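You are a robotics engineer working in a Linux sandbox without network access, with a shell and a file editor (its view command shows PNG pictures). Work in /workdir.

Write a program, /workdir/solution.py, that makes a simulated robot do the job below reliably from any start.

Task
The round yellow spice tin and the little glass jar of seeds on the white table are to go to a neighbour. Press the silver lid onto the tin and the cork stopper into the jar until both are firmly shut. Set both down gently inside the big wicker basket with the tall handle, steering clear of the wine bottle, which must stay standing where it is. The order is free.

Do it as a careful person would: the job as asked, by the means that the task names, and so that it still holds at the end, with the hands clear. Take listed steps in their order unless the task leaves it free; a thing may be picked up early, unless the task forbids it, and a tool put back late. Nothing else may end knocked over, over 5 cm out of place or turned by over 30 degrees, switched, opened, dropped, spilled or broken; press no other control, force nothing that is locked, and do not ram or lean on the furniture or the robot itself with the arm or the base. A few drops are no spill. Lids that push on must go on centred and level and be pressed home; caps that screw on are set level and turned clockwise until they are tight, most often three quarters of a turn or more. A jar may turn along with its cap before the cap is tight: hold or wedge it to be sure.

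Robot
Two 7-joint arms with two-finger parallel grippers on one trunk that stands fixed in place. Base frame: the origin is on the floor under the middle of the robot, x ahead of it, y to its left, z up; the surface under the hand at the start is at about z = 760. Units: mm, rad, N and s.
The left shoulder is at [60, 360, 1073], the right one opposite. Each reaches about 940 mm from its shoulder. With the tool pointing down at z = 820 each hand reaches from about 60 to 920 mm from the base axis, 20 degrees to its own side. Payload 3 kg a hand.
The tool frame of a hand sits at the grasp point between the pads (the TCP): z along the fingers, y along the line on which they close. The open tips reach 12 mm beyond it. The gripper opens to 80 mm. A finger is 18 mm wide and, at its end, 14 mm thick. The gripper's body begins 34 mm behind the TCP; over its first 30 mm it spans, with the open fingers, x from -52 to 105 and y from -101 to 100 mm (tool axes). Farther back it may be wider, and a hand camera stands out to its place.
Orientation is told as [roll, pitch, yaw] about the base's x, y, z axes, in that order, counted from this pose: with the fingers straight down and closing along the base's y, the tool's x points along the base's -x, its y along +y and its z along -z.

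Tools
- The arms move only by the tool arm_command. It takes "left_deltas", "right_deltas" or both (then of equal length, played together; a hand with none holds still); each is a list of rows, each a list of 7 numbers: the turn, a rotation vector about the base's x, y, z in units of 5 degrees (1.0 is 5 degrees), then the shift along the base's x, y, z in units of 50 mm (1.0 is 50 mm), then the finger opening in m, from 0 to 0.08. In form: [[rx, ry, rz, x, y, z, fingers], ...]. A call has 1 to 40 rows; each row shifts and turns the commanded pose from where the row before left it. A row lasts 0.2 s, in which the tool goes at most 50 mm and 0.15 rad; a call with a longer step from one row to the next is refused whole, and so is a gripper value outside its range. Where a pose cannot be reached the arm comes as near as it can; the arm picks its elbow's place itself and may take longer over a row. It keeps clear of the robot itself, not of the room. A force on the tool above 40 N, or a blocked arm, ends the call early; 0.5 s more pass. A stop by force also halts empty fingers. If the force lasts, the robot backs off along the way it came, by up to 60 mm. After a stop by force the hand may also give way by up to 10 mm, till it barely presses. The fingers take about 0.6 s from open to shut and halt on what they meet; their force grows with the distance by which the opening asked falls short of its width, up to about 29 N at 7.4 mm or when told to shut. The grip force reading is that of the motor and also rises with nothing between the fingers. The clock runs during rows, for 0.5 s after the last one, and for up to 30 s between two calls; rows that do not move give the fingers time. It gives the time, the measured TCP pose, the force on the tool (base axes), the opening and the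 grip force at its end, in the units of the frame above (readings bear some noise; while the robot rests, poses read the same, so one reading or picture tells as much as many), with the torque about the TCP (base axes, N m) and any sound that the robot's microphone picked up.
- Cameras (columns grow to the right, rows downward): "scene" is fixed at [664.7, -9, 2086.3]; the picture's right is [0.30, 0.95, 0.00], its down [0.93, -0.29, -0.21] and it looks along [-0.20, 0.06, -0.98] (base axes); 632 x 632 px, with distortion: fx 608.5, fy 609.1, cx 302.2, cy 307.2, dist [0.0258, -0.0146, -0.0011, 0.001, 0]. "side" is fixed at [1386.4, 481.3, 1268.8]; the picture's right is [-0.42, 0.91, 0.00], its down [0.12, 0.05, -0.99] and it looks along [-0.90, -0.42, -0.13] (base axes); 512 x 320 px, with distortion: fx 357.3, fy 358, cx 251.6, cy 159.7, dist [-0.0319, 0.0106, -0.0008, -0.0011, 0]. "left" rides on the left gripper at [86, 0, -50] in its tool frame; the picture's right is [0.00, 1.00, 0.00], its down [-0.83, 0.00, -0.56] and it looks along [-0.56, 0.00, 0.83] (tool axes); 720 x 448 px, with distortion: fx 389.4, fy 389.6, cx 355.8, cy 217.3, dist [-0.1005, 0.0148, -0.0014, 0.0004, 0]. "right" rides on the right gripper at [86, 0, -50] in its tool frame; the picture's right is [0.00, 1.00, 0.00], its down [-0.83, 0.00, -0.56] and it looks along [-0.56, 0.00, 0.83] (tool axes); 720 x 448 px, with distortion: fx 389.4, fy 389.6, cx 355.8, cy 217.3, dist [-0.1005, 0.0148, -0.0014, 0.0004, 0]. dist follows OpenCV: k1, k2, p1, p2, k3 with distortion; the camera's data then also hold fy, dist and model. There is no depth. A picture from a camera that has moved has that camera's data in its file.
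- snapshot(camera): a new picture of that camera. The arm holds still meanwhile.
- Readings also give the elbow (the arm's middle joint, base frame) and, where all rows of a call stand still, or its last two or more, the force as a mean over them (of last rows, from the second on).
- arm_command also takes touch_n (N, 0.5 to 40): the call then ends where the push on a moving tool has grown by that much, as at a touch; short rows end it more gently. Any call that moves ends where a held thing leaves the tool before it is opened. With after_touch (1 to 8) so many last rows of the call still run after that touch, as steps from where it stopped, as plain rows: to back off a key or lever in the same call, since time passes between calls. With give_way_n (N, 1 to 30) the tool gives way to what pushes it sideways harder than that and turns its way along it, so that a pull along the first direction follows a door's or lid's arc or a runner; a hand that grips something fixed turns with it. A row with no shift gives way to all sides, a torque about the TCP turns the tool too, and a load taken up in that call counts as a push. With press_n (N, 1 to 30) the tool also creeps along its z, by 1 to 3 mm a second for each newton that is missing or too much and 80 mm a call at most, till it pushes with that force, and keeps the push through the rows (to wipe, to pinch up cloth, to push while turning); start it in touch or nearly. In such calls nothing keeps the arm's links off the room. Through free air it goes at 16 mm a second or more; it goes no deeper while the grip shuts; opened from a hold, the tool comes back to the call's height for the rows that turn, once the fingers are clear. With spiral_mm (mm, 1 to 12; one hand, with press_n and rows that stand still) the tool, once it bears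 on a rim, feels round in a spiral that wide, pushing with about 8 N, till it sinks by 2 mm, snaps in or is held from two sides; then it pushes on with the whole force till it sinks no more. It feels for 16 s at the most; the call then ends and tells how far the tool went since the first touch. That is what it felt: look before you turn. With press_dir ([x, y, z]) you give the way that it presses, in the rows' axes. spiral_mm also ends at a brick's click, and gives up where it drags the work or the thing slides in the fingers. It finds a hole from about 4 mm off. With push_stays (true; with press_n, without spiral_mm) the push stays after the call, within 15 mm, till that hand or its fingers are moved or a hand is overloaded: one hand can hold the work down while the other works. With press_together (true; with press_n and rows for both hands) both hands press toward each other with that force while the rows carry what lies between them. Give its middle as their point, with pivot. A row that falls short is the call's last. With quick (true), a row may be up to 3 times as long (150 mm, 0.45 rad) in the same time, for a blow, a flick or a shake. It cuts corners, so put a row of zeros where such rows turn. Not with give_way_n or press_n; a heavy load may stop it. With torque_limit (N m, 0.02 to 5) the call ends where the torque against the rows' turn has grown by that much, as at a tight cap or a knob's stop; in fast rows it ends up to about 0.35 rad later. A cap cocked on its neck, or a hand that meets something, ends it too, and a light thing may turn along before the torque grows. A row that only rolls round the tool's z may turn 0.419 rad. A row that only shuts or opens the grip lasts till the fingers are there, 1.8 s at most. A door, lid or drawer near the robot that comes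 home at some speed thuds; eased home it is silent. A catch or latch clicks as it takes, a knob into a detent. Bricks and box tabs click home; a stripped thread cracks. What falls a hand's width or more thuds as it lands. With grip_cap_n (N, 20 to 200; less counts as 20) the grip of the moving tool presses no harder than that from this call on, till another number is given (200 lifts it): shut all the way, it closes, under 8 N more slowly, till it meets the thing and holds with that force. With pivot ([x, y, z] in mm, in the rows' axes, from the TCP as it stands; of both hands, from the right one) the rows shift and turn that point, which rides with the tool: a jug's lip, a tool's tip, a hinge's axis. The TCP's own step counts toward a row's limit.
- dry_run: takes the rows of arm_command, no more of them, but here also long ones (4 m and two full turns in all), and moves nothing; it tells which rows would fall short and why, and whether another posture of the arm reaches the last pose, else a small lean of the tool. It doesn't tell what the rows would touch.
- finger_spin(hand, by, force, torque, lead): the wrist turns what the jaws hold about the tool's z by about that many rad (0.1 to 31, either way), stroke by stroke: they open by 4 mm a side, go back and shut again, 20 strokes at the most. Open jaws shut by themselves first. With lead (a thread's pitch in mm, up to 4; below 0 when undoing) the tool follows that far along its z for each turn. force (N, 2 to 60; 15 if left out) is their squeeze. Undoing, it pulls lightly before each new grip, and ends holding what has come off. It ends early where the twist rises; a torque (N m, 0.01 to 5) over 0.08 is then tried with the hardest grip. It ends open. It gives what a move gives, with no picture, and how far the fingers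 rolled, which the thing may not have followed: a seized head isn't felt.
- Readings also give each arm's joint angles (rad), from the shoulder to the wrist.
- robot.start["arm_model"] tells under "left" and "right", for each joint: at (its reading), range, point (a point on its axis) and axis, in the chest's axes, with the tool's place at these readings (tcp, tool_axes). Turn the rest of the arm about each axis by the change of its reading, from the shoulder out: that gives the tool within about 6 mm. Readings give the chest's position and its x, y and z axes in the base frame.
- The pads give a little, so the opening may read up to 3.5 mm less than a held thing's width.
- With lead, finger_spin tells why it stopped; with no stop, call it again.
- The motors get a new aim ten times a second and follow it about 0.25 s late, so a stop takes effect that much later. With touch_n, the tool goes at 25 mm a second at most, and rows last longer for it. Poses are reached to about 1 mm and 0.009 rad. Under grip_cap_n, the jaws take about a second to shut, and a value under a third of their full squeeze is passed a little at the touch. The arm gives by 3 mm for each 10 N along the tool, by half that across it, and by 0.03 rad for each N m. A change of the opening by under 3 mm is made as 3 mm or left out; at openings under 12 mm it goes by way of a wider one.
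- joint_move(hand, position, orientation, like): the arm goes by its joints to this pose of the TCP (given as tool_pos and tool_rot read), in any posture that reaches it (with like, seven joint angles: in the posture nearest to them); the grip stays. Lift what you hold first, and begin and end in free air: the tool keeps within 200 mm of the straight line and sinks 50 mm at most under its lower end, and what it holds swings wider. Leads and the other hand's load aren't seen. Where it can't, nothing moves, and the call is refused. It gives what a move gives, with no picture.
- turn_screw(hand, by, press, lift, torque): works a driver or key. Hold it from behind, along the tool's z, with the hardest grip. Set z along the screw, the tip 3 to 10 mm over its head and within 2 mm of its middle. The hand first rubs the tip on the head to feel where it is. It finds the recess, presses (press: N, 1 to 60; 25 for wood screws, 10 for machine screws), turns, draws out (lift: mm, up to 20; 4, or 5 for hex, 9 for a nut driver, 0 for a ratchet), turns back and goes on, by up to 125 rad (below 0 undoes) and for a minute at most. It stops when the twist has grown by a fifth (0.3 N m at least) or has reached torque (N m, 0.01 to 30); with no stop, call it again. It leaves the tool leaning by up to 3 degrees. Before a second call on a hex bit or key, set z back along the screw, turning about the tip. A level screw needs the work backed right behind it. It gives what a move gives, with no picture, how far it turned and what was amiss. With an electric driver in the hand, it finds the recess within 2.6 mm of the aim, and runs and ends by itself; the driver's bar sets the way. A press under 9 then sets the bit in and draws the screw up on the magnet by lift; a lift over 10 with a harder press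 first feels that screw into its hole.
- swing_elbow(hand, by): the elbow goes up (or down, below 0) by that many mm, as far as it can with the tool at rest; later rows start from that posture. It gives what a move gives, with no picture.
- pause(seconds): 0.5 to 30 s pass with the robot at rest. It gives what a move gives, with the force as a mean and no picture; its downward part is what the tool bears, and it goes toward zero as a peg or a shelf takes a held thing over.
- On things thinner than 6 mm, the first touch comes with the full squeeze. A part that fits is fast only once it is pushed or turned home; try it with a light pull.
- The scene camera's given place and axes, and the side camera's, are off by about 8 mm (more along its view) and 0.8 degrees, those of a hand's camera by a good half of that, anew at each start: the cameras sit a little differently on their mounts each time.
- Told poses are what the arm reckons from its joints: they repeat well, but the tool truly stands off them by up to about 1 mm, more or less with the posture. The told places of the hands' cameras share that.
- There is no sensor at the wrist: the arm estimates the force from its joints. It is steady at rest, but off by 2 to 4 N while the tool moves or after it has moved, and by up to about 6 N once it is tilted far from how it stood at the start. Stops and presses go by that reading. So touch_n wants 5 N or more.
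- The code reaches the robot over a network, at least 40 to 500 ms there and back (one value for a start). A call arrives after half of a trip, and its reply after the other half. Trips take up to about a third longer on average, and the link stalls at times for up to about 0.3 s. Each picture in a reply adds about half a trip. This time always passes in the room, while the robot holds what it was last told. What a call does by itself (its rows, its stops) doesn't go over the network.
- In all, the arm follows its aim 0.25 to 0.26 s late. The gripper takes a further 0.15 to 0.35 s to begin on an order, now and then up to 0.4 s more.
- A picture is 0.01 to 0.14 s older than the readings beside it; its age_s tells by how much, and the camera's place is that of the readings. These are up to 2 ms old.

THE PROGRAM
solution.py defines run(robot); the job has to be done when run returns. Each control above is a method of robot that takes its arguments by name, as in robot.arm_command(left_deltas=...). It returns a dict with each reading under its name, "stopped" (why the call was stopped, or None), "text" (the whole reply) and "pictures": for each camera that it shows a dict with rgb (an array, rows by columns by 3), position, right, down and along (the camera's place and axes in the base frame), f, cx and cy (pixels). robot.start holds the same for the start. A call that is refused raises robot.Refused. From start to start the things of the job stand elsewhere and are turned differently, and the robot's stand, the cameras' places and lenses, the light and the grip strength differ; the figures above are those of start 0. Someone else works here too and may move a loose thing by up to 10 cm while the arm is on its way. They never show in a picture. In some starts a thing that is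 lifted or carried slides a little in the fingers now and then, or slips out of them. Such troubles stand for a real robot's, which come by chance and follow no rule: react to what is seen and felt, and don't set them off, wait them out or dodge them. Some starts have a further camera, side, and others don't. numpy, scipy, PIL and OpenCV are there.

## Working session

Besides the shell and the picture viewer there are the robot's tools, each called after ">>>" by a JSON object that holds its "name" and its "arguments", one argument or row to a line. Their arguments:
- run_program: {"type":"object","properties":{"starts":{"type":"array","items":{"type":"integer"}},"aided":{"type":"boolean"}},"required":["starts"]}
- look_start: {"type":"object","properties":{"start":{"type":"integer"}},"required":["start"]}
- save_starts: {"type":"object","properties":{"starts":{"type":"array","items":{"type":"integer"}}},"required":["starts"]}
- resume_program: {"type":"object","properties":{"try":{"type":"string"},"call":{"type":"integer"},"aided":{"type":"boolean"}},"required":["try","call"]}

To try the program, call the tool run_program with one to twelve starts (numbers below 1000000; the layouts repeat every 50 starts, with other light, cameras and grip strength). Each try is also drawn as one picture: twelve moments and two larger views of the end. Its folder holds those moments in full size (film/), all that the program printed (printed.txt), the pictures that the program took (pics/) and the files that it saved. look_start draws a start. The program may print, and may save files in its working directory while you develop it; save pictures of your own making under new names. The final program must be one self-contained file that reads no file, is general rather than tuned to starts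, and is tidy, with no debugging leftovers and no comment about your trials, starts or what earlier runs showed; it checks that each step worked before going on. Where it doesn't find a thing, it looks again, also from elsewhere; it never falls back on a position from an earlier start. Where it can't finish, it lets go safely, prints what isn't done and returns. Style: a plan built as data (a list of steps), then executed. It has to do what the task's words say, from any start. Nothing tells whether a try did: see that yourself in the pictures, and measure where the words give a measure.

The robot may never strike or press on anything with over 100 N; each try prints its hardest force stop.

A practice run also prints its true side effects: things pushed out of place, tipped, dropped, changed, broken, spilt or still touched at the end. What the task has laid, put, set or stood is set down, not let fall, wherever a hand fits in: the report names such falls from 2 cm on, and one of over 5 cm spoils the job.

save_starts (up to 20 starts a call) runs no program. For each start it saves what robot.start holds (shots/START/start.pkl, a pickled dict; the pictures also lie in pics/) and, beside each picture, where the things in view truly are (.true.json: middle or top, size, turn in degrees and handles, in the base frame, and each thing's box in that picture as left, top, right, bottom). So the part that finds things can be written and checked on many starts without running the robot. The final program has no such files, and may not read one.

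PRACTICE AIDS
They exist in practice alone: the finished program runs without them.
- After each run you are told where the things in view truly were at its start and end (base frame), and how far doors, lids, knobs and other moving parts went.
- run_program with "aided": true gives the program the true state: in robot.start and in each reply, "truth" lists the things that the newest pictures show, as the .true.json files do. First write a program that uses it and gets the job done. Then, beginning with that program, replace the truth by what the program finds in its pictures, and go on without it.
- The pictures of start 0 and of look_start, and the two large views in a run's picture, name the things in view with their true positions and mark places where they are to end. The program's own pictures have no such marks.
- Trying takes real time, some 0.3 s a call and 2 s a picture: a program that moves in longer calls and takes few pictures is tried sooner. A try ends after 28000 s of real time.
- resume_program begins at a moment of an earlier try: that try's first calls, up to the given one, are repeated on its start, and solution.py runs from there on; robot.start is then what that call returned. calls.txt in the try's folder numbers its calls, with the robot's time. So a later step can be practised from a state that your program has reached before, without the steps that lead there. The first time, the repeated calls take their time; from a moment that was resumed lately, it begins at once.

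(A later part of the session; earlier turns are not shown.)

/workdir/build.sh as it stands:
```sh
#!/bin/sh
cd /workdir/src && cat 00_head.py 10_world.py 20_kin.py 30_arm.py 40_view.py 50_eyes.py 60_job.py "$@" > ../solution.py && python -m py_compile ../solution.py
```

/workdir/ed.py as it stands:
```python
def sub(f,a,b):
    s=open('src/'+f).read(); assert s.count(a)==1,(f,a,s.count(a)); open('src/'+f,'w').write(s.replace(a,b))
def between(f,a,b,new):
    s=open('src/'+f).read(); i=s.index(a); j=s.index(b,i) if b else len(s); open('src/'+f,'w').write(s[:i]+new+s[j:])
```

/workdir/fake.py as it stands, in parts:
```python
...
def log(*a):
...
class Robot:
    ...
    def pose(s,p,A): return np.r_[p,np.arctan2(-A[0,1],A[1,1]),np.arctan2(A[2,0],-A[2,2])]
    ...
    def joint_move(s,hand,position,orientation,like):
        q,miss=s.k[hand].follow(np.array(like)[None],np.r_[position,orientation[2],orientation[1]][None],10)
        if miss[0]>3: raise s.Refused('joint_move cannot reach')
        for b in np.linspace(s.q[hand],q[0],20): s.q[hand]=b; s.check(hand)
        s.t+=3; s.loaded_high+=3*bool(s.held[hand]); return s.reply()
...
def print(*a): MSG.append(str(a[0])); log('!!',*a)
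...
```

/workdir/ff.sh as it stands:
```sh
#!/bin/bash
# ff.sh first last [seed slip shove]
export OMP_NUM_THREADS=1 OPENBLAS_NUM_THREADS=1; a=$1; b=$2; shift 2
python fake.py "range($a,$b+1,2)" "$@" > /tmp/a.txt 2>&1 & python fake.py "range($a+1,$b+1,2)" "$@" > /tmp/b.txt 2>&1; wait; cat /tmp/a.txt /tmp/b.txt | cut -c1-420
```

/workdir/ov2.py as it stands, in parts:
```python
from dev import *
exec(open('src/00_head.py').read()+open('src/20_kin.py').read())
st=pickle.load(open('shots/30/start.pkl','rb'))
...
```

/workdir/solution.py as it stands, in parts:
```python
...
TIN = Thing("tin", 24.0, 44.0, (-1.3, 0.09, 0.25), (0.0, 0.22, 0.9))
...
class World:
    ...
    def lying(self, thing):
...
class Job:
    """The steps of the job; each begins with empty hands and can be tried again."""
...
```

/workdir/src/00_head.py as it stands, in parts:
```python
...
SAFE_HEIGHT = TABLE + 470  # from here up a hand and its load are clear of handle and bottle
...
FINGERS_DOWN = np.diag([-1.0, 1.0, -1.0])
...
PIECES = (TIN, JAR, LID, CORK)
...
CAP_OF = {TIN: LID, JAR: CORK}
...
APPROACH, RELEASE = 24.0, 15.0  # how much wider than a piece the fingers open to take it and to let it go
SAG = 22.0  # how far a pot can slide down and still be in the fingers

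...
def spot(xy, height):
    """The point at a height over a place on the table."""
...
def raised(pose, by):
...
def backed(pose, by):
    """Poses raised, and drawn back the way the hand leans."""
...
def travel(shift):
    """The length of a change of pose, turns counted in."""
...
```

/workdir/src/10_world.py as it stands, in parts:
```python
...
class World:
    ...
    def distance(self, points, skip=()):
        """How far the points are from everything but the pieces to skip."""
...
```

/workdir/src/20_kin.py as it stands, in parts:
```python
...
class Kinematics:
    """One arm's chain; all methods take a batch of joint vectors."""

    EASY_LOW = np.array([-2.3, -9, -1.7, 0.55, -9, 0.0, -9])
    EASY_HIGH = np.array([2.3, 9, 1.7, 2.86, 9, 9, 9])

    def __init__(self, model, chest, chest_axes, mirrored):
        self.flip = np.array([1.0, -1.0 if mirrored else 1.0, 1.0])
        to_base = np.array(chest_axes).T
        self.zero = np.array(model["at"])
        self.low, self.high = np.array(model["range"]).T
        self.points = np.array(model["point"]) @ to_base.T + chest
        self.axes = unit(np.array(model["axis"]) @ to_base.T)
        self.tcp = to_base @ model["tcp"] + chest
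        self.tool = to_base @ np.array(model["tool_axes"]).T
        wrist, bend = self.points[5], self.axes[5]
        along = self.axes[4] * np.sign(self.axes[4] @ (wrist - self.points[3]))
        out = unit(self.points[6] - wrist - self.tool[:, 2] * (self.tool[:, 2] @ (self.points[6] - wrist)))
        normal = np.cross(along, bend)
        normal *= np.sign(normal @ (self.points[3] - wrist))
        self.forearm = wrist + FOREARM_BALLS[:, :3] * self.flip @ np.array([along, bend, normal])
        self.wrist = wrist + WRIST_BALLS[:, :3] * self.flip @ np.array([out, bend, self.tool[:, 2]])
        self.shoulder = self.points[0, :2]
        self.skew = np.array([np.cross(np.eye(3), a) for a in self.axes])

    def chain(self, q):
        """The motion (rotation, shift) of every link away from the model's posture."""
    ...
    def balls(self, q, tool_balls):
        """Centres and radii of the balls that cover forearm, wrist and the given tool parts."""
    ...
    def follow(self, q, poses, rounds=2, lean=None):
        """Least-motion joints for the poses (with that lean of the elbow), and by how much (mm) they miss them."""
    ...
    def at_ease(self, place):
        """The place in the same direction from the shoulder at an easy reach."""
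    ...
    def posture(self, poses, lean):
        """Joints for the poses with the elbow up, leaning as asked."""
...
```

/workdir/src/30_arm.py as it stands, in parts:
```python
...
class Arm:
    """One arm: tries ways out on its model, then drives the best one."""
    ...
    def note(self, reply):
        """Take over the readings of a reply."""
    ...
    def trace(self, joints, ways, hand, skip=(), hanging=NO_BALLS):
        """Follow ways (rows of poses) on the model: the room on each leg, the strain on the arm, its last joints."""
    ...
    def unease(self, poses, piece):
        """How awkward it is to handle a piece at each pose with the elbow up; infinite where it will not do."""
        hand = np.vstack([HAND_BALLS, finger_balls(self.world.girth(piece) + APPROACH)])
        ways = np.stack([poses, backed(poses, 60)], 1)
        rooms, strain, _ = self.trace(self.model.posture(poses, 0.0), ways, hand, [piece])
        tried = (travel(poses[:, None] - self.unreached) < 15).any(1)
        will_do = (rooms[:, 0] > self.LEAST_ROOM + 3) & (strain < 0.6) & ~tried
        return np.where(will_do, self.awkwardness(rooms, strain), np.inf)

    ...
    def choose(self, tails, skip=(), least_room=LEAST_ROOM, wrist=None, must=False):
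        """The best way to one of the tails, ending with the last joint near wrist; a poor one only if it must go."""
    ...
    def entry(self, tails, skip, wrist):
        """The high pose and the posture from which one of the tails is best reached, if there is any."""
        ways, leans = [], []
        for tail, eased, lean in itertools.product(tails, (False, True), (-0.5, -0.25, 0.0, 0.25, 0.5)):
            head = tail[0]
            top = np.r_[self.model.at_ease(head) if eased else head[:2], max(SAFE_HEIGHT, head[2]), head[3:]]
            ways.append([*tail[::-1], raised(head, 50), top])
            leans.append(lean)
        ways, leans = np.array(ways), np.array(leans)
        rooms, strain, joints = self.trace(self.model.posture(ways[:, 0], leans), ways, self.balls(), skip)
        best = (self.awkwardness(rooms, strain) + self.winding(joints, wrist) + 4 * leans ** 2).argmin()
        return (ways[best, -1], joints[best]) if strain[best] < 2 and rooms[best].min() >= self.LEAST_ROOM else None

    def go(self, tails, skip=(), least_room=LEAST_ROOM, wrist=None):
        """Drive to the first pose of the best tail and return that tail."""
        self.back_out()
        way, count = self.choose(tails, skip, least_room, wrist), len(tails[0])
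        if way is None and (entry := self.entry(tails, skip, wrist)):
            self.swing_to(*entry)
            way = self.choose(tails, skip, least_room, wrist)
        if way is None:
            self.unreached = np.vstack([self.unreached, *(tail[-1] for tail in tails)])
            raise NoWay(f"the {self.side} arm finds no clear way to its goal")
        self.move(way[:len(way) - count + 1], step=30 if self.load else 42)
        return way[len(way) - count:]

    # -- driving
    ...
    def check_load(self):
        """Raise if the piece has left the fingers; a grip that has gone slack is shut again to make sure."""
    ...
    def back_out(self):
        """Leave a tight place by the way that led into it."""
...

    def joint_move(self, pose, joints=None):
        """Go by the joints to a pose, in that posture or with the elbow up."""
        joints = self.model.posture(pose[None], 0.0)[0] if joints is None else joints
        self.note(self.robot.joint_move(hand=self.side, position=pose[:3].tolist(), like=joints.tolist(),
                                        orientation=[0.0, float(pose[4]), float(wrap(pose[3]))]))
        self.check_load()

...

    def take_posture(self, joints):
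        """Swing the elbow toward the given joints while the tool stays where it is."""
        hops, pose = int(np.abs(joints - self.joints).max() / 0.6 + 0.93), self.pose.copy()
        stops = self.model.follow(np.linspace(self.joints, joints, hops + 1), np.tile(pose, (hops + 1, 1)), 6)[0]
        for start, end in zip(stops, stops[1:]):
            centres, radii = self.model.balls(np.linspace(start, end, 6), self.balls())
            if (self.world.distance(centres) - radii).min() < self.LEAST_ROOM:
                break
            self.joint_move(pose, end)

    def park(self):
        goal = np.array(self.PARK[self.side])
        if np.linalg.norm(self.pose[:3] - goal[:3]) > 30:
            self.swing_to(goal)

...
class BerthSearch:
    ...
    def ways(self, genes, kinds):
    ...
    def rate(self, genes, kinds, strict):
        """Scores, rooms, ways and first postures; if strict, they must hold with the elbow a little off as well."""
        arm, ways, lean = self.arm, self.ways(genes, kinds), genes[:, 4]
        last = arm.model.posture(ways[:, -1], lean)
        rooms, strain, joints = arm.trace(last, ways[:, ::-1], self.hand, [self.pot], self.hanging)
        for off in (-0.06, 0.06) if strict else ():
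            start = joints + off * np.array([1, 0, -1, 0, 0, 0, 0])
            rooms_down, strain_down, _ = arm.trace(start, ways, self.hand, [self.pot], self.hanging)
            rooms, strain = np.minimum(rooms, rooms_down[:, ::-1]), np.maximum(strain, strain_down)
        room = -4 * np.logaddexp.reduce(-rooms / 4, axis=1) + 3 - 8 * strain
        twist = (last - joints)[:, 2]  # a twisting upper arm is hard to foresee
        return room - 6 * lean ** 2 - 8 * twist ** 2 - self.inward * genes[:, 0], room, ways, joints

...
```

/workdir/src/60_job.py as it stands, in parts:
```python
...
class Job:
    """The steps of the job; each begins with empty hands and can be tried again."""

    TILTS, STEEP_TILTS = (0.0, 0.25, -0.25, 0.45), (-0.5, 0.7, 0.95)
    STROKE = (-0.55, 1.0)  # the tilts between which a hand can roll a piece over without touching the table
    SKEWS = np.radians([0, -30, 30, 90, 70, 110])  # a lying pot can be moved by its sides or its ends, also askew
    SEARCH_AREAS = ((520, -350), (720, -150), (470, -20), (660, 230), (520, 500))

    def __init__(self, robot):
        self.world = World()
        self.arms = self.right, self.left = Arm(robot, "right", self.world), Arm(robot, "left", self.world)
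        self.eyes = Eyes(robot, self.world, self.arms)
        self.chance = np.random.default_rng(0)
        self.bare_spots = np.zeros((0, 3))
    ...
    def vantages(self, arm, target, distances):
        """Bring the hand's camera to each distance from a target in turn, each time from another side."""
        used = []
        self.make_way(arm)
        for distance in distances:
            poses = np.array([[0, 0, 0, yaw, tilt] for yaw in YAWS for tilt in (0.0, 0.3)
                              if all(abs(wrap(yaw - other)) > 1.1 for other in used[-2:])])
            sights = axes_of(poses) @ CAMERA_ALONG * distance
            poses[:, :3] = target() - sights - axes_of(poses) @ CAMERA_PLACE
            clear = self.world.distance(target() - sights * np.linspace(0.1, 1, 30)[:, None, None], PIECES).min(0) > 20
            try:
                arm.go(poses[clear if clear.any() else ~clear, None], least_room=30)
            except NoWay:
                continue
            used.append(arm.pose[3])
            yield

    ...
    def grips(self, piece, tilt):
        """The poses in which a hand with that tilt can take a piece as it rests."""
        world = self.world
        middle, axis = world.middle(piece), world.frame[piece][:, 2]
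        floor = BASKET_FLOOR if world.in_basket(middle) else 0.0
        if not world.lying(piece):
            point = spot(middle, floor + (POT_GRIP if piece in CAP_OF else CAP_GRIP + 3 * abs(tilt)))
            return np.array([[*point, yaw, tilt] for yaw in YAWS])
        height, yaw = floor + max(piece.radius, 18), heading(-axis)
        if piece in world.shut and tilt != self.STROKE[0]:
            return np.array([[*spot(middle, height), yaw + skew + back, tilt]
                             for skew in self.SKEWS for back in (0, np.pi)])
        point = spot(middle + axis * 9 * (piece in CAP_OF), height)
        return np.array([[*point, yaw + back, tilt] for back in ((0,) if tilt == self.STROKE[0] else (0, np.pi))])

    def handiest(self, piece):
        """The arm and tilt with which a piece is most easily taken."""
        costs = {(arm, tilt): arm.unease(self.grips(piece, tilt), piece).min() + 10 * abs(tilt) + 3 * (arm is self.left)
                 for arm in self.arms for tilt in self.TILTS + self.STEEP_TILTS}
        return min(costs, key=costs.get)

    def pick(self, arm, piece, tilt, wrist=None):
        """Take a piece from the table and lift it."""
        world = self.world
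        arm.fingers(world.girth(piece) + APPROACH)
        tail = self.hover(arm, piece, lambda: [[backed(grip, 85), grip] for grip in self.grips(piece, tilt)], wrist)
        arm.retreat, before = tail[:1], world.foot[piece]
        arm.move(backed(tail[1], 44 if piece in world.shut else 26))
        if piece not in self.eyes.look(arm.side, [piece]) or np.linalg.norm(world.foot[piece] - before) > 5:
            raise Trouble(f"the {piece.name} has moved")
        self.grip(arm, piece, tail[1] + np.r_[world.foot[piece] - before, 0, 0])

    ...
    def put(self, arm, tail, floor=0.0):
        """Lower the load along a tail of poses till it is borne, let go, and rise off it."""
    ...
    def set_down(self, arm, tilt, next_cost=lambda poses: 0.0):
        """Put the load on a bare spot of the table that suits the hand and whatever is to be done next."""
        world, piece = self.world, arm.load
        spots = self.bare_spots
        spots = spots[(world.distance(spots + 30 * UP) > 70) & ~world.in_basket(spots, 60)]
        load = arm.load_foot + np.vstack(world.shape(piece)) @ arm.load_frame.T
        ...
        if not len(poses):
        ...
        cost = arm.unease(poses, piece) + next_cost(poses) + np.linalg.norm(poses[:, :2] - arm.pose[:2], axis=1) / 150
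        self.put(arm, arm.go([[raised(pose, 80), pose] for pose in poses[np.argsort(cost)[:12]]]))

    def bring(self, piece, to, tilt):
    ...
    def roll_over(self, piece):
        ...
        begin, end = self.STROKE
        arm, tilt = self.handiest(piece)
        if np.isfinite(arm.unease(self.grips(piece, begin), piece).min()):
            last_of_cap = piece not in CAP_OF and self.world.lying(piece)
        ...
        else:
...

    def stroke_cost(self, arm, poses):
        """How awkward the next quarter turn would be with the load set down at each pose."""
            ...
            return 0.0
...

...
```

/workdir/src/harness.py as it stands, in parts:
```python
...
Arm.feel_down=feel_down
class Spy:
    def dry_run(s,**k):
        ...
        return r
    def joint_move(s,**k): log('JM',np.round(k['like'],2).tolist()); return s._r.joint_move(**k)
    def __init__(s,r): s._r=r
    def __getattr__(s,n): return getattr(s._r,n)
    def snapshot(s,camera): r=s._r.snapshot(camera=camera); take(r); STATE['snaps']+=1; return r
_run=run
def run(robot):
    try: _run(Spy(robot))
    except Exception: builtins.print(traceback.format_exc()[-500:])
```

```bash
cd /workdir; cat > /tmp/e8.py <<'EOF'
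from ed import *
sub('00_head.py','SAG = 22.0','HOVER = 85.0  # how far above its grip a hand stops to look\nSAG = 22.0')
sub('30_arm.py','ways = np.stack([poses, backed(poses, 60)], 1)','ways = np.stack([poses, backed(poses, HOVER), raised(backed(poses, HOVER), 50)], 1)')
sub('30_arm.py','''(rooms[:, 0] > self.LEAST_ROOM + 3) & (strain < 0.6) & ~tried''','''(rooms.min(1) > self.LEAST_ROOM + 3) & (strain < 0.7) & ~tried''')
sub('60_job.py','backed(grip, 85)','backed(grip, HOVER)')
sub('60_job.py','''            except NoWay:
                continue
''','''            except NoWay:
                used.clear()
                continue
''')
between('60_job.py','        if piece in world.shut and tilt != self.STROKE[0]:','        point = spot(middle + axis * 9','''        if piece in world.shut and tilt != self.STROKE[0]:
            skews = self.SKEWS if tilt in self.STEEP_TILTS else self.SKEWS[:2]
            return np.array([[*spot(middle, height), yaw + skew + back, tilt] for skew in skews for back in (0, np.pi)])
''')
sub('60_job.py','''np.radians([0, -30, 30, 90, 70, 110])  # a lying pot can be moved by its sides or its ends, also askew''','''np.radians([0, 90, -30, 30, 70, 110])  # a lying pot is taken by its sides, its ends or, at need, askew''')
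between('60_job.py','    def handiest','    def pick','''    def handiest(self, piece, *preferred):
        """The arm and tilt with which a piece is most easily taken; a preferred tilt if that will do at all."""
        def cost(choice):
            arm, tilt = choice
            bias = 10 * abs(tilt) + 3 * (arm is self.left) - 100 * (tilt in preferred)
            return arm.unease(self.grips(piece, tilt), piece).min() + bias

        return min(itertools.product(self.arms, self.TILTS + self.STEEP_TILTS + preferred), key=cost)

''')
between('60_job.py','''        arm, tilt = self.handiest(piece)
        if np.isfinite''','    def stroke_cost','''        if piece not in CAP_OF and self.world.lying(piece):
            end = 0.5  # a cap is only leant over and settles flat by itself
        arm, tilt = self.handiest(piece, begin)
        self.pick(arm, piece, tilt)
        self.set_down(arm, end if tilt == begin else tilt, lambda poses: self.stroke_cost(arm, poses))

''')
sub('60_job.py','''        self.put(arm, arm.go([[raised(pose, 80), pose] for pose in poses[np.argsort(cost)[:12]]]))
''','''        tail = arm.go([[raised(poses[i], 80), poses[i]] for i in np.argsort(cost)[:12] if cost[i] <= cost.min() + 10])
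        self.bare_spots = self.bare_spots[(self.bare_spots[:, :2] != tail[-1, :2]).any(1)]  # a second try goes elsewhere
        self.put(arm, tail)
''')
EOF
PYTHONPATH=. python /tmp/e8.py; ./build.sh; awk 'length>120{print NR": "length": "$0}' solution.py; export OMP_NUM_THREADS=1; python t_rec.py '[134,120,240,197,14,91,21]' & python t_rec.py '[143,169,16,41,56,45,68]'; wait
```

```text
1391: 121:         self.bare_spots = self.bare_spots[(self.bare_spots[:, :2] != tail[-1, :2]).any(1)]  # a second try goes elsewhere
134 ok   jar [ 734. -330.] gap 247 carries 2 cpu 9 room 18  | 0 
143 ok   jar [656.  -4.] gap 111 carries 2 cpu 9 room 18  | 0 
120 ok   tin [ 451. -254.] gap 202 carries 2 cpu 8 room 21 ENDS | 0 
169 ok   jar [580. 112.] gap 54 carries 2 cpu 8 room 12  | 0 
16 FAIL jar [666.  47.] gap 81 carries 0 cpu 6 room 34  | 10 the right arm finds no clear way to its goal
240 ok   jar [ 707. -385.] gap 292 carries 2 cpu 9 room 18 ENDS | 0 
41 ok   jar [631.  -4.] gap 59 carries 2 cpu 7 room 13  | 0 
197 ok   jar [ 704. -289.] gap 202 carries 2 cpu 8 room 18  | 0 
56 ok   tin [600.  17.] gap 48 carries 2 cpu 8 room 21  | 0 
14 ok   tin [ 490. -343.] gap 227 carries 2 cpu 7 room 21 ENDS | 0 
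45 ok   jar [656.  19.] gap 62 carries 2 cpu 7 room 11  | 0 
91 ok   jar [511. -48.] gap 204 carries 2 cpu 9 room 18  | 0 
68 ok   tin [608.  25.] gap 66 carries 2 cpu 8 room 8  | 0 
21 ok   tin [424.  63.] gap 134 carries 2 cpu 8 room 21  | 0 
```

```bash
cd /workdir; cat > /tmp/e9.py <<'EOF'
from ed import *
sub('60_job.py','# a second try goes elsewhere','# another try goes elsewhere')
EOF
PYTHONPATH=. python /tmp/e9.py; ./build.sh; ./ff.sh 0 39 5 > /tmp/nom.txt 2>&1; cat /tmp/nom.txt
```

```text
Still running in the background as job /tmp/bash_jobs.1000/591e723e6052 (pid 3027).
```

```bash
cd /workdir; cat /tmp/nom.txt; (./ff.sh 0 39 6 0.25 1 > /tmp/s6.txt 2>&1; ./ff.sh 0 39 7 0.3 1 > /tmp/s7.txt 2>&1) > /dev/null 2>&1 &
cd /workdir; ./build.sh harness.py
```

```text
0 5 ok  t136 cpu20 carries 4 high 18 room 17  r22 r17 |  
2 5 ok  t136 cpu24 carries 4 high 17 room 16  r17 r18 |  
4 5 ok  t183 cpu40 carries 5 high 23 room 16  r19 r17 |  
6 5 ok  t152 cpu42 carries 4 high 21 room 13  r17 l13 |  
8 5 ok  t135 cpu18 carries 4 high 15 room 23  r25 r22 |  
10 5 ok  t142 cpu21 carries 4 high 23 room 16  r25 r17 |  
12 5 ok  t166 cpu48 carries 5 high 22 room 13  l25 l14 |  
14 5 ok  t133 cpu21 carries 4 high 14 room 17  r17 r17 |  
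16 5 ok  t150 cpu36 carries 4 high 17 room 14  l14 r17 |  
18 5 ok  t134 cpu17 carries 4 high 17 room 22  r28 r21 |  
20 5 ok  t135 cpu18 carries 4 high 18 room 17  r25 r17 |  
22 5 ok  t140 cpu18 carries 4 high 18 room 21  r28 r21 |  
24 5 ok  t137 cpu18 carries 4 high 18 room 21  r28 r21 |  
26 5 ok  t134 cpu18 carries 4 high 14 room 17  r26 r18 |  
28 5 ok  t138 cpu48 carries 4 high 20 room 15  r19 r15 |  
30 5 ok  t145 cpu45 carries 4 high 19 room 13  l25 l14 |  
32 5 ok  t144 cpu19 carries 4 high 21 room 17  r24 r17 |  
34 5 ok  t156 cpu33 carries 4 high 29 room 10 (79, 'left', array([ 689., -109.,  797.])) l21 l17 |  
36 5 ok  t136 cpu23 carries 4 high 16 room 16  r24 r17 |  
38 5 ok  t135 cpu17 carries 4 high 16 room 21  r27 r21 |  
1 5 ok  t136 cpu20 carries 4 high 15 room 19  r27 r20 |  
3 5 ok  t146 cpu43 carries 4 high 25 room 10 (134, 'right', array([446., 303., 808.])) r17 r13 |  
5 5 ok  t140 cpu44 carries 4 high 20 room 14  r24 r15 |  
7 5 ok  t136 cpu18 carries 4 high 15 room 22  r27 r22 |  
9 5 ok  t138 cpu20 carries 4 high 19 room 19  r25 r19 |  
11 5 ok  t138 cpu19 carries 4 high 19 room 23  r28 r24 |  
13 5 ok  t149 cpu38 carries 4 high 17 room 14  l13 r17 |  
15 5 ok  t183 cpu39 carries 5 high 29 room 18  l22 l18 |  
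17 5 ok  t146 cpu44 carries 4 high 23 room 16  l24 l15 |  
19 5 ok  t165 cpu37 carries 4 high 38 room 21  l24 l21 |  
21 5 ok  t156 cpu44 carries 4 high 28 room 16  l23 l16 |  
23 5 ok  t184 cpu50 carries 5 high 19 room 14  l18 l13 |  
25 5 ok  t185 cpu41 carries 5 high 24 room 18  l25 l18 |  
27 5 ok  t139 cpu18 carries 4 high 18 room 18  r28 r18 |  
29 5 ok  t179 cpu48 carries 5 high 21 room 17  l25 l17 |  
31 5 ok  t148 cpu44 carries 4 high 21 room 13  l17 l16 |  
33 5 ok  t137 cpu20 carries 4 high 18 room 17  r26 r17 |  
35 5 ok  t138 cpu17 carries 4 high 16 room 21  r26 r21 |  
37 5 ok  t152 cpu29 carries 4 high 18 room 14  l16 r18 |  
39 5 ok  t150 cpu40 carries 4 high 14 room 15  l13 r17 |  
```

>>> {"name": "run_program", "arguments": {
  "starts": [65],
  "aided": true
}}

```text
start 65: the program ran to its end; ended at 276 s after 178 calls; force stops 0; side effects: seed jar is still touched; picture: runs/030_start65/film.png
truly, at the start (base frame, mm): saffron tin middle [768.0, -234.0, 782.0], turned 120.0 degrees; market basket middle [590.0, 260.0, 940.0], turned 125.0 degrees; tomato seed jar middle [583.0, -114.0, 782.0], turned -89.0 degrees; wine bottle middle [850.0, -20.0, 911.0], turned 90.0 degrees
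truly, at the end (base frame, mm): saffron tin middle [583.0, 271.0, 795.0], turned -175.0 degrees; market basket middle [590.0, 260.0, 940.0], turned 125.0 degrees; tomato seed jar middle [603.0, 185.0, 1216.0], turned 96.0 degrees; wine bottle middle [850.0, -20.0, 911.0], turned 90.0 degrees; cork stopper middle [603.0, 185.0, 1245.0], turned -81.0 degrees; tin lid middle [583.0, 271.0, 823.0], turned 136.0 degrees
t48 press the lid onto the tin: the lid has left the fingers
t248 set the jar down in the basket: it found no way there; nothing moved
UNEXPECTED Refused
t253 set the jar down in the basket: it found no way there; nothing moved
UNEXPECTED Refused
t253 set the jar down in the basket: it found no way there; nothing moved
UNEXPECTED Refused
t253 set the jar down in the basket: it found no way there; nothing moved
UNEXPECTED Refused
t253 set the jar down in the basket: it found no way there; nothing moved
UNEXPECTED Refused
t253 set the jar down in the basket: it found no way there; nothing moved
UNEXPECTED Refused
t253 set the jar down in the basket: it found no way there; nothing moved
UNEXPECTED Refused
t253 set the jar down in the basket: it found no way there; nothing moved
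UNEXPECTED Refused
t253 set the jar down in the basket: it found no way there; nothing moved
UNEXPECTED Refused
t253 set the jar down in the basket: it found no way there; nothing moved
UNEXPECTED Refused
t253 see that the tin stands shut in the basket: it found no way there; nothing moved
UNEXPECTED Refused
t253 see that the tin stands shut in the basket: it found no way there; nothing moved
UNEXPECTED Refused
t253 see that the tin stands shut in the basket: it found no way there; nothing moved
UNEXPECTED Refused
t253 see that the tin stands shut in the basket: it found no way there; nothing moved
UNEXPECTED Refused
t253 take the hands clear: it found no way there; nothing moved
UNEXPECTED Refused
t253 take the hands clear: it found no way there; nothing moved
UNEXPECTED Refused
t253 take the hands clear: it found no way there; nothing moved
UNEXPECTED Refused
t253 take the hands clear: it found no way there; nothing moved
UNEXPECTED Refused
t253 Not done: set the jar down in the basket; see that the tin stands shut in the basket; see that the jar stands shut in the basket; take the hands clear
```

```bash
cd /workdir; awk '/> stow jar/{f=1} f{print; n++} n>150{exit}' runs/030_start65/trace.txt | grep -v '^ *\(File\|raise\|\^\|~\)' | cut -c1-300 | head -110
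```

```text
 > stow jar
   LOOK 33 scene want ['basket']  bottle 0.89[0.4 1.2 0. ] basket 0.92[-0.1 -2.1  0. ]1.5 tin 0.95[-1.6  0.2  0. ] jar 0.94[-0.2 -0.2  0.5] cpu 0.2
   > plan_berth jar
   BERTH left 16.5 [[669.35, 165.01, 1060.0, 5.66, 0.41], [617.75, 223.98, 810.0, 5.66, 0.41]]
   > pick left jar 0.41
     t221.7 l [564.9, 367.1, 1059.5, -0.97, -0.22] F [-0.3, 0.4, -1.2] w 67.1 0.0   
     t230.1 l [555.6, -93.4, 882.3, -3.84, 0.42] F [-0.1, -0.9, -0.1] w 67.1 0.0   
     LOOK 34 left want ['jar']  jar 0.96[-0.1  0.1  0.5] cpu 0.1
     t231.8 l [569.6, -102.5, 840.0, -3.84, 0.41] F [0.3, -0.8, 1.7] w 67.1 0.1   
     LOOK 35 left want ['jar']  jar 0.98[-0.   0.1  0.5] cpu 0.1
     t234.8 l [582.5, -113.1, 797.4, -3.84, 0.41] F [-1.6, 0.5, 0.9] w 67.1 0.1   
     t236.5 l [582.5, -113.0, 797.5, -3.84, 0.41] F [-1.7, 0.6, 0.7] w 41.1 39.9   
     LOOK 36 left want []  jar 0.97[0.5  0.  -0.5] cpu 0.1
     t238.2 l [582.8, -112.6, 817.2, -3.84, 0.41] F [-0.5, -0.9, -2.6] w 41.1 40.2 load jar [-5.7  0.1 14.1] tilt 0  
     t239.6 l [556.2, -92.4, 881.9, -3.84, 0.41] F [0.8, -0.2, -4.1] w 41.1 39.9 load jar [-5.  -0.1 14.1] tilt 0  
   > line_up 
     t246.2 l [669.2, 163.6, 1060.0, -6.9, 0.41] F [-1.3, -0.8, -0.7] w 41.1 39.7 load jar [-6.1  0.3 14.8] tilt 1  
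     JM [-2.11, -0.98, 1.87, 1.16, 0.66, 1.9, -0.68]
     t247.1 l [669.1, 163.6, 1059.5, -6.89, 0.41] F [-1.7, -1.1, -0.1] w 41.1 39.9 load jar [-5.9  0.4 14.3] tilt 0  
     JM [-2.16, -0.83, 2.1, 1.2, 0.47, 1.81, -0.59]
     t248.3 l [668.8, 163.8, 1059.6, -6.89, 0.42] F [0.5, 0.7, -0.9] w 41.1 39.9 load jar [-6.4  0.3 14.2] tilt 0  
     JM [-0.0, 0.66, 0.54, 1.18, -0.37, 1.79, -0.11]
 !! set the jar down in the basket: it found no way there; nothing moved
 Traceback (most recent call last):
Refused: it found no way there; nothing moved

 > set_down left 0.41
   t252.7 l [602.6, 184.6, 1231.3, -6.9, 0.42] F [-0.7, -0.9, 0.0] w 41.1 39.7 load jar [-6.3  0.5 14. ] tilt 0  
   JM [0.85, -0.02, 0.04, 1.67, -0.31, 1.76, -0.87]
   JM [0.67, -0.08, 0.0, 1.76, -0.36, 1.66, -1.07]
 !! set the jar down in the basket: it found no way there; nothing moved
 Traceback (most recent call last):
Refused: it found no way there; nothing moved

During handling of the above exception, another exception occurred:

Traceback (most recent call last):
Refused: it found no way there; nothing moved

 > set_down left 0.41
   JM [0.83, 0.05, 0.02, 1.57, -0.22, 1.88, -0.57]
   JM [0.62, 0.0, 0.02, 1.64, -0.28, 1.8, -0.78]
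 !! set the jar down in the basket: it found no way there; nothing moved
 Traceback (most recent call last):
Refused: it found no way there; nothing moved

During handling of the above exception, another exception occurred:

Traceback (most recent call last):
```

View /workdir/runs/030_start65/film.png

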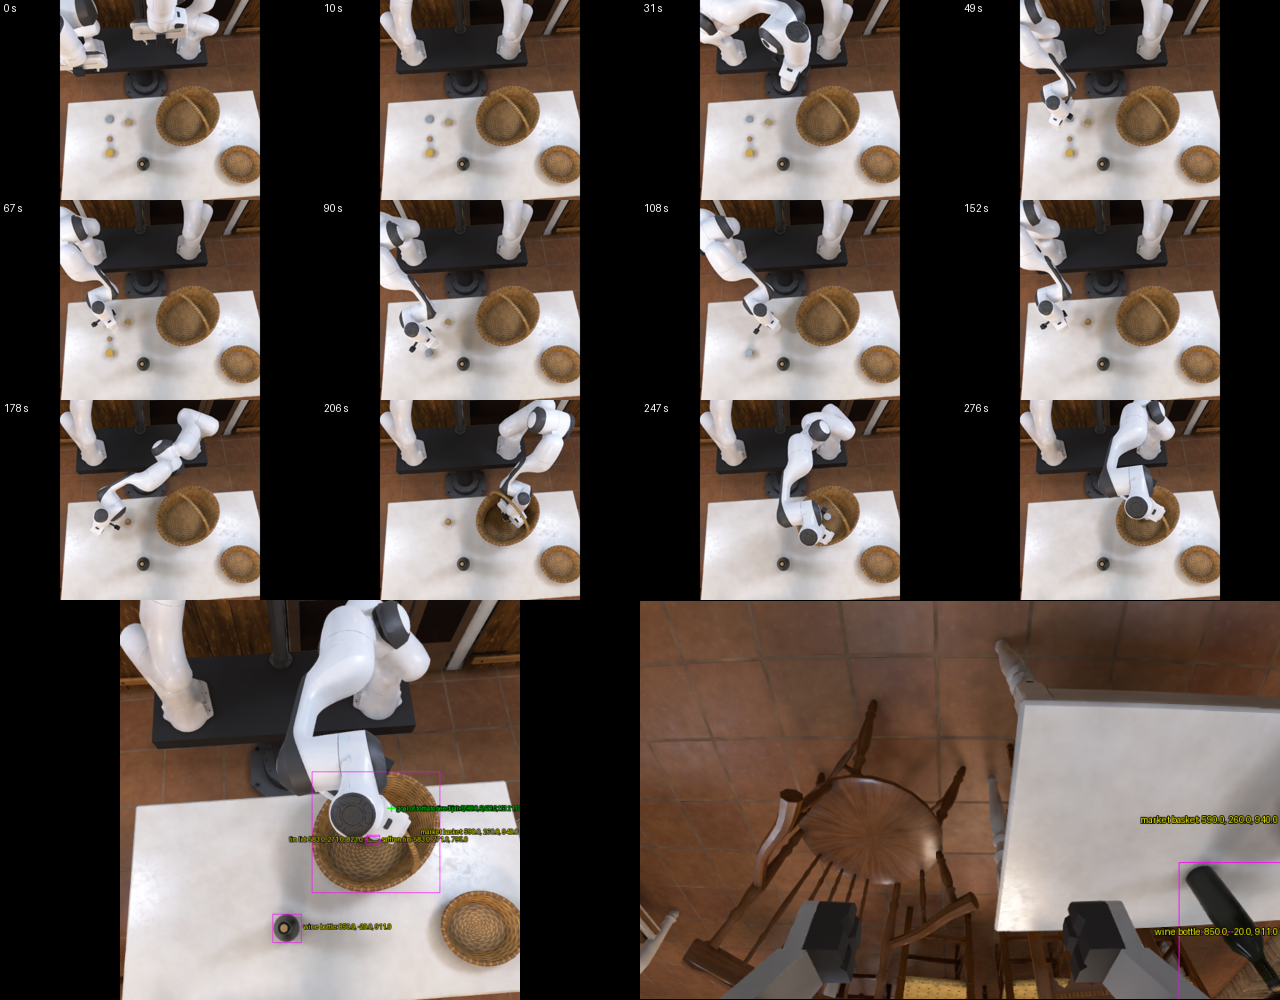

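```bash
cd /workdir; grep -h "FOLLOW\|JOINTS" runs/030_start65/trace.txt | cut -c1-200; cat > /tmp/e10.py <<'EOF'
from ed import *
sub('20_kin.py','''    def __init__(self, model, chest''','''    UNTWIST = np.array([1.0, 0, -1, 0, 0, 0, 0])  # the shoulder turning against the upper arm

    def __init__(self, model, chest''')
sub('20_kin.py','''2.86, 9, 9, 9])

    UNTWIST''','''2.86, 9, 9, 9])
    UNTWIST''')
between('30_arm.py','    def joint_move(self, pose','    def take_posture','''    def joint_move(self, joints):
        rot, shift = (motion[0] for motion in self.model.chain(joints[None])[-1])
        angles = Rotation.from_matrix(rot @ self.model.tool @ FINGERS_DOWN).as_euler("xyz")
        self.note(self.robot.joint_move(hand=self.side, position=(rot @ self.model.tcp + shift).tolist(),
                                        orientation=angles.tolist(), like=joints.tolist()))
        self.check_load()

    def swing_to(self, joints):
        """Rise above everything and go by the joints to a high posture."""
        self.back_out()
        if self.pose[2] < SAFE_HEIGHT - 10:
            places = np.linspace(self.pose[:2], self.model.at_ease(self.pose), 3)
            tops = [[np.r_[xy, SAFE_HEIGHT, self.pose[3] + swing, self.pose[4]]]
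                    for xy in places for swing in (-0.6, 0, 0.6)]
            self.move(self.choose(tops, must=True), 36)
        try:
            self.joint_move(joints)
        except self.robot.Refused:  # too wide a swing for one go: turn bit by bit with the upper arm upright
            first, last = ([q[0], 0.0, q[2], 1.4, 0.0, 1.74, q[6]] for q in (self.joints, joints))
            for stop in (*np.linspace(first, last, 5), joints):
                self.joint_move(stop)

''')
between('30_arm.py','        hops, pose = int(np.abs(joints','        for start, end in zip(stops','''        count = int(np.abs(joints - self.joints).max() / 0.6 + 1.93)
        stops = self.model.follow(np.linspace(self.joints, joints, count), np.tile(self.pose, (count, 1)), 6)[0]
''')
sub('30_arm.py','''            if (self.world.distance(centres) - radii).min() < self.LEAST_ROOM:
                break
            self.joint_move(pose, end)
''','''            if (self.world.distance(centres) - radii).min() < self.LEAST_ROOM or np.abs(end - start).max() > 1.2:
                break
            self.joint_move(end)
''')
sub('30_arm.py','self.swing_to(goal)','self.swing_to(self.model.posture(goal[None], 0.0)[0])')
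sub('30_arm.py','''"""The high pose and the posture from which one''','''"""The high posture from which one''')
sub('30_arm.py','return (ways[best, -1], joints[best]) if','return joints[best] if')
between('30_arm.py','        way, count = self.choose(tails, skip, least_room, wrist), len','''        if way is None:
            self.unreached''','''        lift, twist = self.joints[1:3]
        if lift < 0.3 and 0.7 < abs(twist) < 1.5:  # a twisted upper arm may flip over as it passes the vertical
            self.take_posture(self.joints + twist * self.model.UNTWIST)
        way = self.choose(tails, skip, least_room, wrist) if abs(twist) < 1.5 else None
        if way is None and (joints := self.entry(tails, skip, wrist)) is not None:
            self.swing_to(joints)
            way = self.choose(tails, skip, least_room, wrist)
''')
sub('30_arm.py','''        self.move(way[:len(way) - count + 1], step=30 if self.load else 42)
        return way[len(way) - count:]
''','''        head = len(way) - len(tails[0])
        self.move(way[:head + 1], step=30 if self.load else 42)
        return way[head:]
''')
sub('30_arm.py','off * np.array([1, 0, -1, 0, 0, 0, 0])','off * arm.model.UNTWIST')
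s=open('src/harness.py').read()
s=s.replace("class Spy:","""_move=Arm.move
def move(a,way,step=20,**k):
    w=np.atleast_2d(way); w=np.vstack([a.pose,w+[0,0,0,2*np.pi*np.round((a.pose[3]-w[0,3])/(2*np.pi)),0]]); q0=a.joints
    long=travel(np.diff(w,axis=0)).sum()>150
    if long: rooms,strain,q=a.trace(q0[None],w[None],a.balls(),PIECES)
    _move(a,way,step,**k)
    if long:
        c,r=a.model.balls(np.array([q[0],a.joints]),a.balls()); rm=(a.world.distance(c,PIECES)-r).min(1); miss=a.model.follow(a.joints[None],a.pose[None],0)[1]
        log('DIV %.2f'%np.abs(q[0]-a.joints).max(),a.side[0],'room %.0f end %.0f/%.0f fk %.1f'%(rooms.min(),*rm,miss[0]),'from',q0.round(2).tolist(),'pred',q[0].round(2).tolist(),'real',a.joints.round(2).tolist())
Arm.move=move
class Spy:""").replace("""log('JM',np.round(k['like'],2).tolist()); return s._r.joint_move(**k)""","""
        log('JM',np.round(k['like'],2).tolist())
        try: r=s._r.joint_move(**k)
        except Exception as e: builtins.print('JM refused'); log('REFUSED',e); raise
        d=np.abs(np.subtract(r[k['hand']+'_joint angles'],k['like'])).max()
        if d>.15: log('JMOFF',d,r[k['hand']+'_joint angles'])
        return r""")
open('src/harness.py','w').write(s)
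s=open('fake.py').read()
i=s.index("        q,miss=s.k[hand].follow(np.array(like)"); j=s.index("        for b in np.linspace(s.q[hand]")
open('fake.py','w').write(s[:i]+"        q=np.array(like)[None]\n"+s[j:])
EOF
cat /tmp/s6.txt; pgrep -f fake.py
```

```text
   JOINTS [0.06, 0.85, 0.14, 1.45, -0.15, 0.85, -1.84]
   JOINTS [0.16, 0.5, 0.27, 2.1, -0.24, 0.56, -1.84]
         JOINTS [-0.02, 0.44, 0.17, 2.3, -0.18, 0.41, -1.79]
     FOLLOW [[35.3 27.2 26.4]] [0.18] now [-1.14, -0.33, 1.02, 2.3, 0.58, 0.99, -1.41] end [-0.59, 0.52, 0.64, 2.36, -0.49, 0.26, -0.53]
     JOINTS [-0.56, 0.52, 0.61, 2.36, -0.45, 0.25, -0.56]
3191
3193
```

```bash
cd /workdir; PYTHONPATH=. python /tmp/e10.py; ./build.sh; awk 'length>120{print NR": "length": "$0}' solution.py
cat > src/stage3.py <<'EOF'

# ================================================================ staged: flip the shoulder while a pot is held (development only)
DONE=set(); _lu=Job.line_up
def line_up(j,berth,piece=None):
    a=berth.arm
    if a.load not in DONE:
        DONE.add(a.load); top=np.r_[a.model.at_ease(a.pose),SAFE_HEIGHT,a.pose[3:]]; a.swing_to(a.model.posture(top[None],0.0)[0]); q=a.joints; sg=1 if a.load is TIN else -1
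        m=np.array([q[0],0,q[2],1.4,0,1.74,q[6]]); sg=1 if q[0]>0 else -1
        for k in (0,.7,1.4,2.1): a.joint_move(m-sg*k*a.model.UNTWIST)
        a.joint_move(a.joints+[0,-.3,0,0,0,0,0]); print('STAGED FLIP %s'%a.joints.round(2).tolist())
    return _lu(j,berth,piece)
Job.line_up=line_up
EOF
./build.sh harness.py stage3.py
```

```text
(no output)
```

>>> {"name": "run_program", "arguments": {
  "starts": [115],
  "aided": true
}}

```text
start 115: the program ran to its end; ended at 202 s after 151 calls; force stops 0; side effects: saffron tin is still touched; picture: runs/031_start115/film.png
truly, at the start (base frame, mm): saffron tin middle [768.0, -234.0, 782.0], turned 120.0 degrees; market basket middle [590.0, 260.0, 940.0], turned 125.0 degrees; tomato seed jar middle [583.0, -114.0, 782.0], turned -89.0 degrees; wine bottle middle [850.0, -20.0, 911.0], turned 90.0 degrees
truly, at the end (base frame, mm): saffron tin middle [378.0, 56.0, 1461.0], turned 157.0 degrees; market basket middle [590.0, 260.0, 940.0], turned 125.0 degrees; tomato seed jar middle [583.0, -114.0, 782.0], turned -90.0 degrees; wine bottle middle [850.0, -20.0, 911.0], turned 90.0 degrees; tin lid middle [371.0, 57.0, 1488.0], turned 108.0 degrees
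er than a row can; nothing moved
UNEXPECTED Refused
t173 set the tin down in the basket: row 1 steps farther than a row can; nothing moved
UNEXPECTED Refused
t173 set the tin down in the basket: row 1 steps farther than a row can; nothing moved
UNEXPECTED Refused
t173 set the tin down in the basket: row 1 steps farther than a row can; nothing moved
UNEXPECTED Refused
t173 set the tin down in the basket: row 1 steps farther than a row can; nothing moved
UNEXPECTED Refused
t173 set the tin down in the basket: row 1 steps farther than a row can; nothing moved
UNEXPECTED Refused
t173 set the tin down in the basket: row 1 steps farther than a row can; nothing moved
UNEXPECTED Refused
t173 set the tin down in the basket: row 1 steps farther than a row can; nothing moved
UNEXPECTED Refused
t173 set the tin down in the basket: row 1 steps farther than a row can; nothing moved
UNEXPECTED Refused
t173 set the jar down in the basket: row 1 steps farther than a row can; nothing moved
UNEXPECTED Refused
t173 set the jar down in the basket: row 1 steps farther than a row can; nothing moved
UNEXPECTED Refused
t173 set the jar down in the basket: row 1 steps farther than a row can; nothing moved
UNEXPECTED Refused
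t173 set the jar down in the basket: row 1 steps farther than a row can; nothing moved
UNEXPECTED Refused
t173 set the jar down in the basket: row 1 steps farther than a row can; nothing moved
UNEXPECTED Refused
t173 set the jar down in the basket: row 1 steps farther than a row can; nothing moved
UNEXPECTED Refused
t173 set the jar down in the basket: row 1 steps farther than a row can; nothing moved
UNEXPECTED Refused
t173 set the jar down in the basket: row 1 steps farther than a row can; nothing moved
UNEXPECTED Refused
t173 set the jar down in the basket: row 1 steps farther than a row can; nothing moved
UNEXPECTED Refused
t173 set the jar down in the basket: row 1 steps farther than a row can; nothing moved
UNEXPECTED Refused
t173 take the hands clear: row 1 steps farther than a row can; nothing moved
UNEXPECTED Refused
t173 take the hands clear: row 1 steps farther than a row can; nothing moved
UNEXPECTED Refused
t173 take the hands clear: row 1 steps farther than a row can; nothing moved
UNEXPECTED Refused
t173 take the hands clear: row 1 steps farther than a row can; nothing moved
UNEXPECTED Refused
t173 Not done: set the tin down in the basket; set the jar down in the basket; see that the tin stands shut in the basket; see that the jar stands shut in
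```

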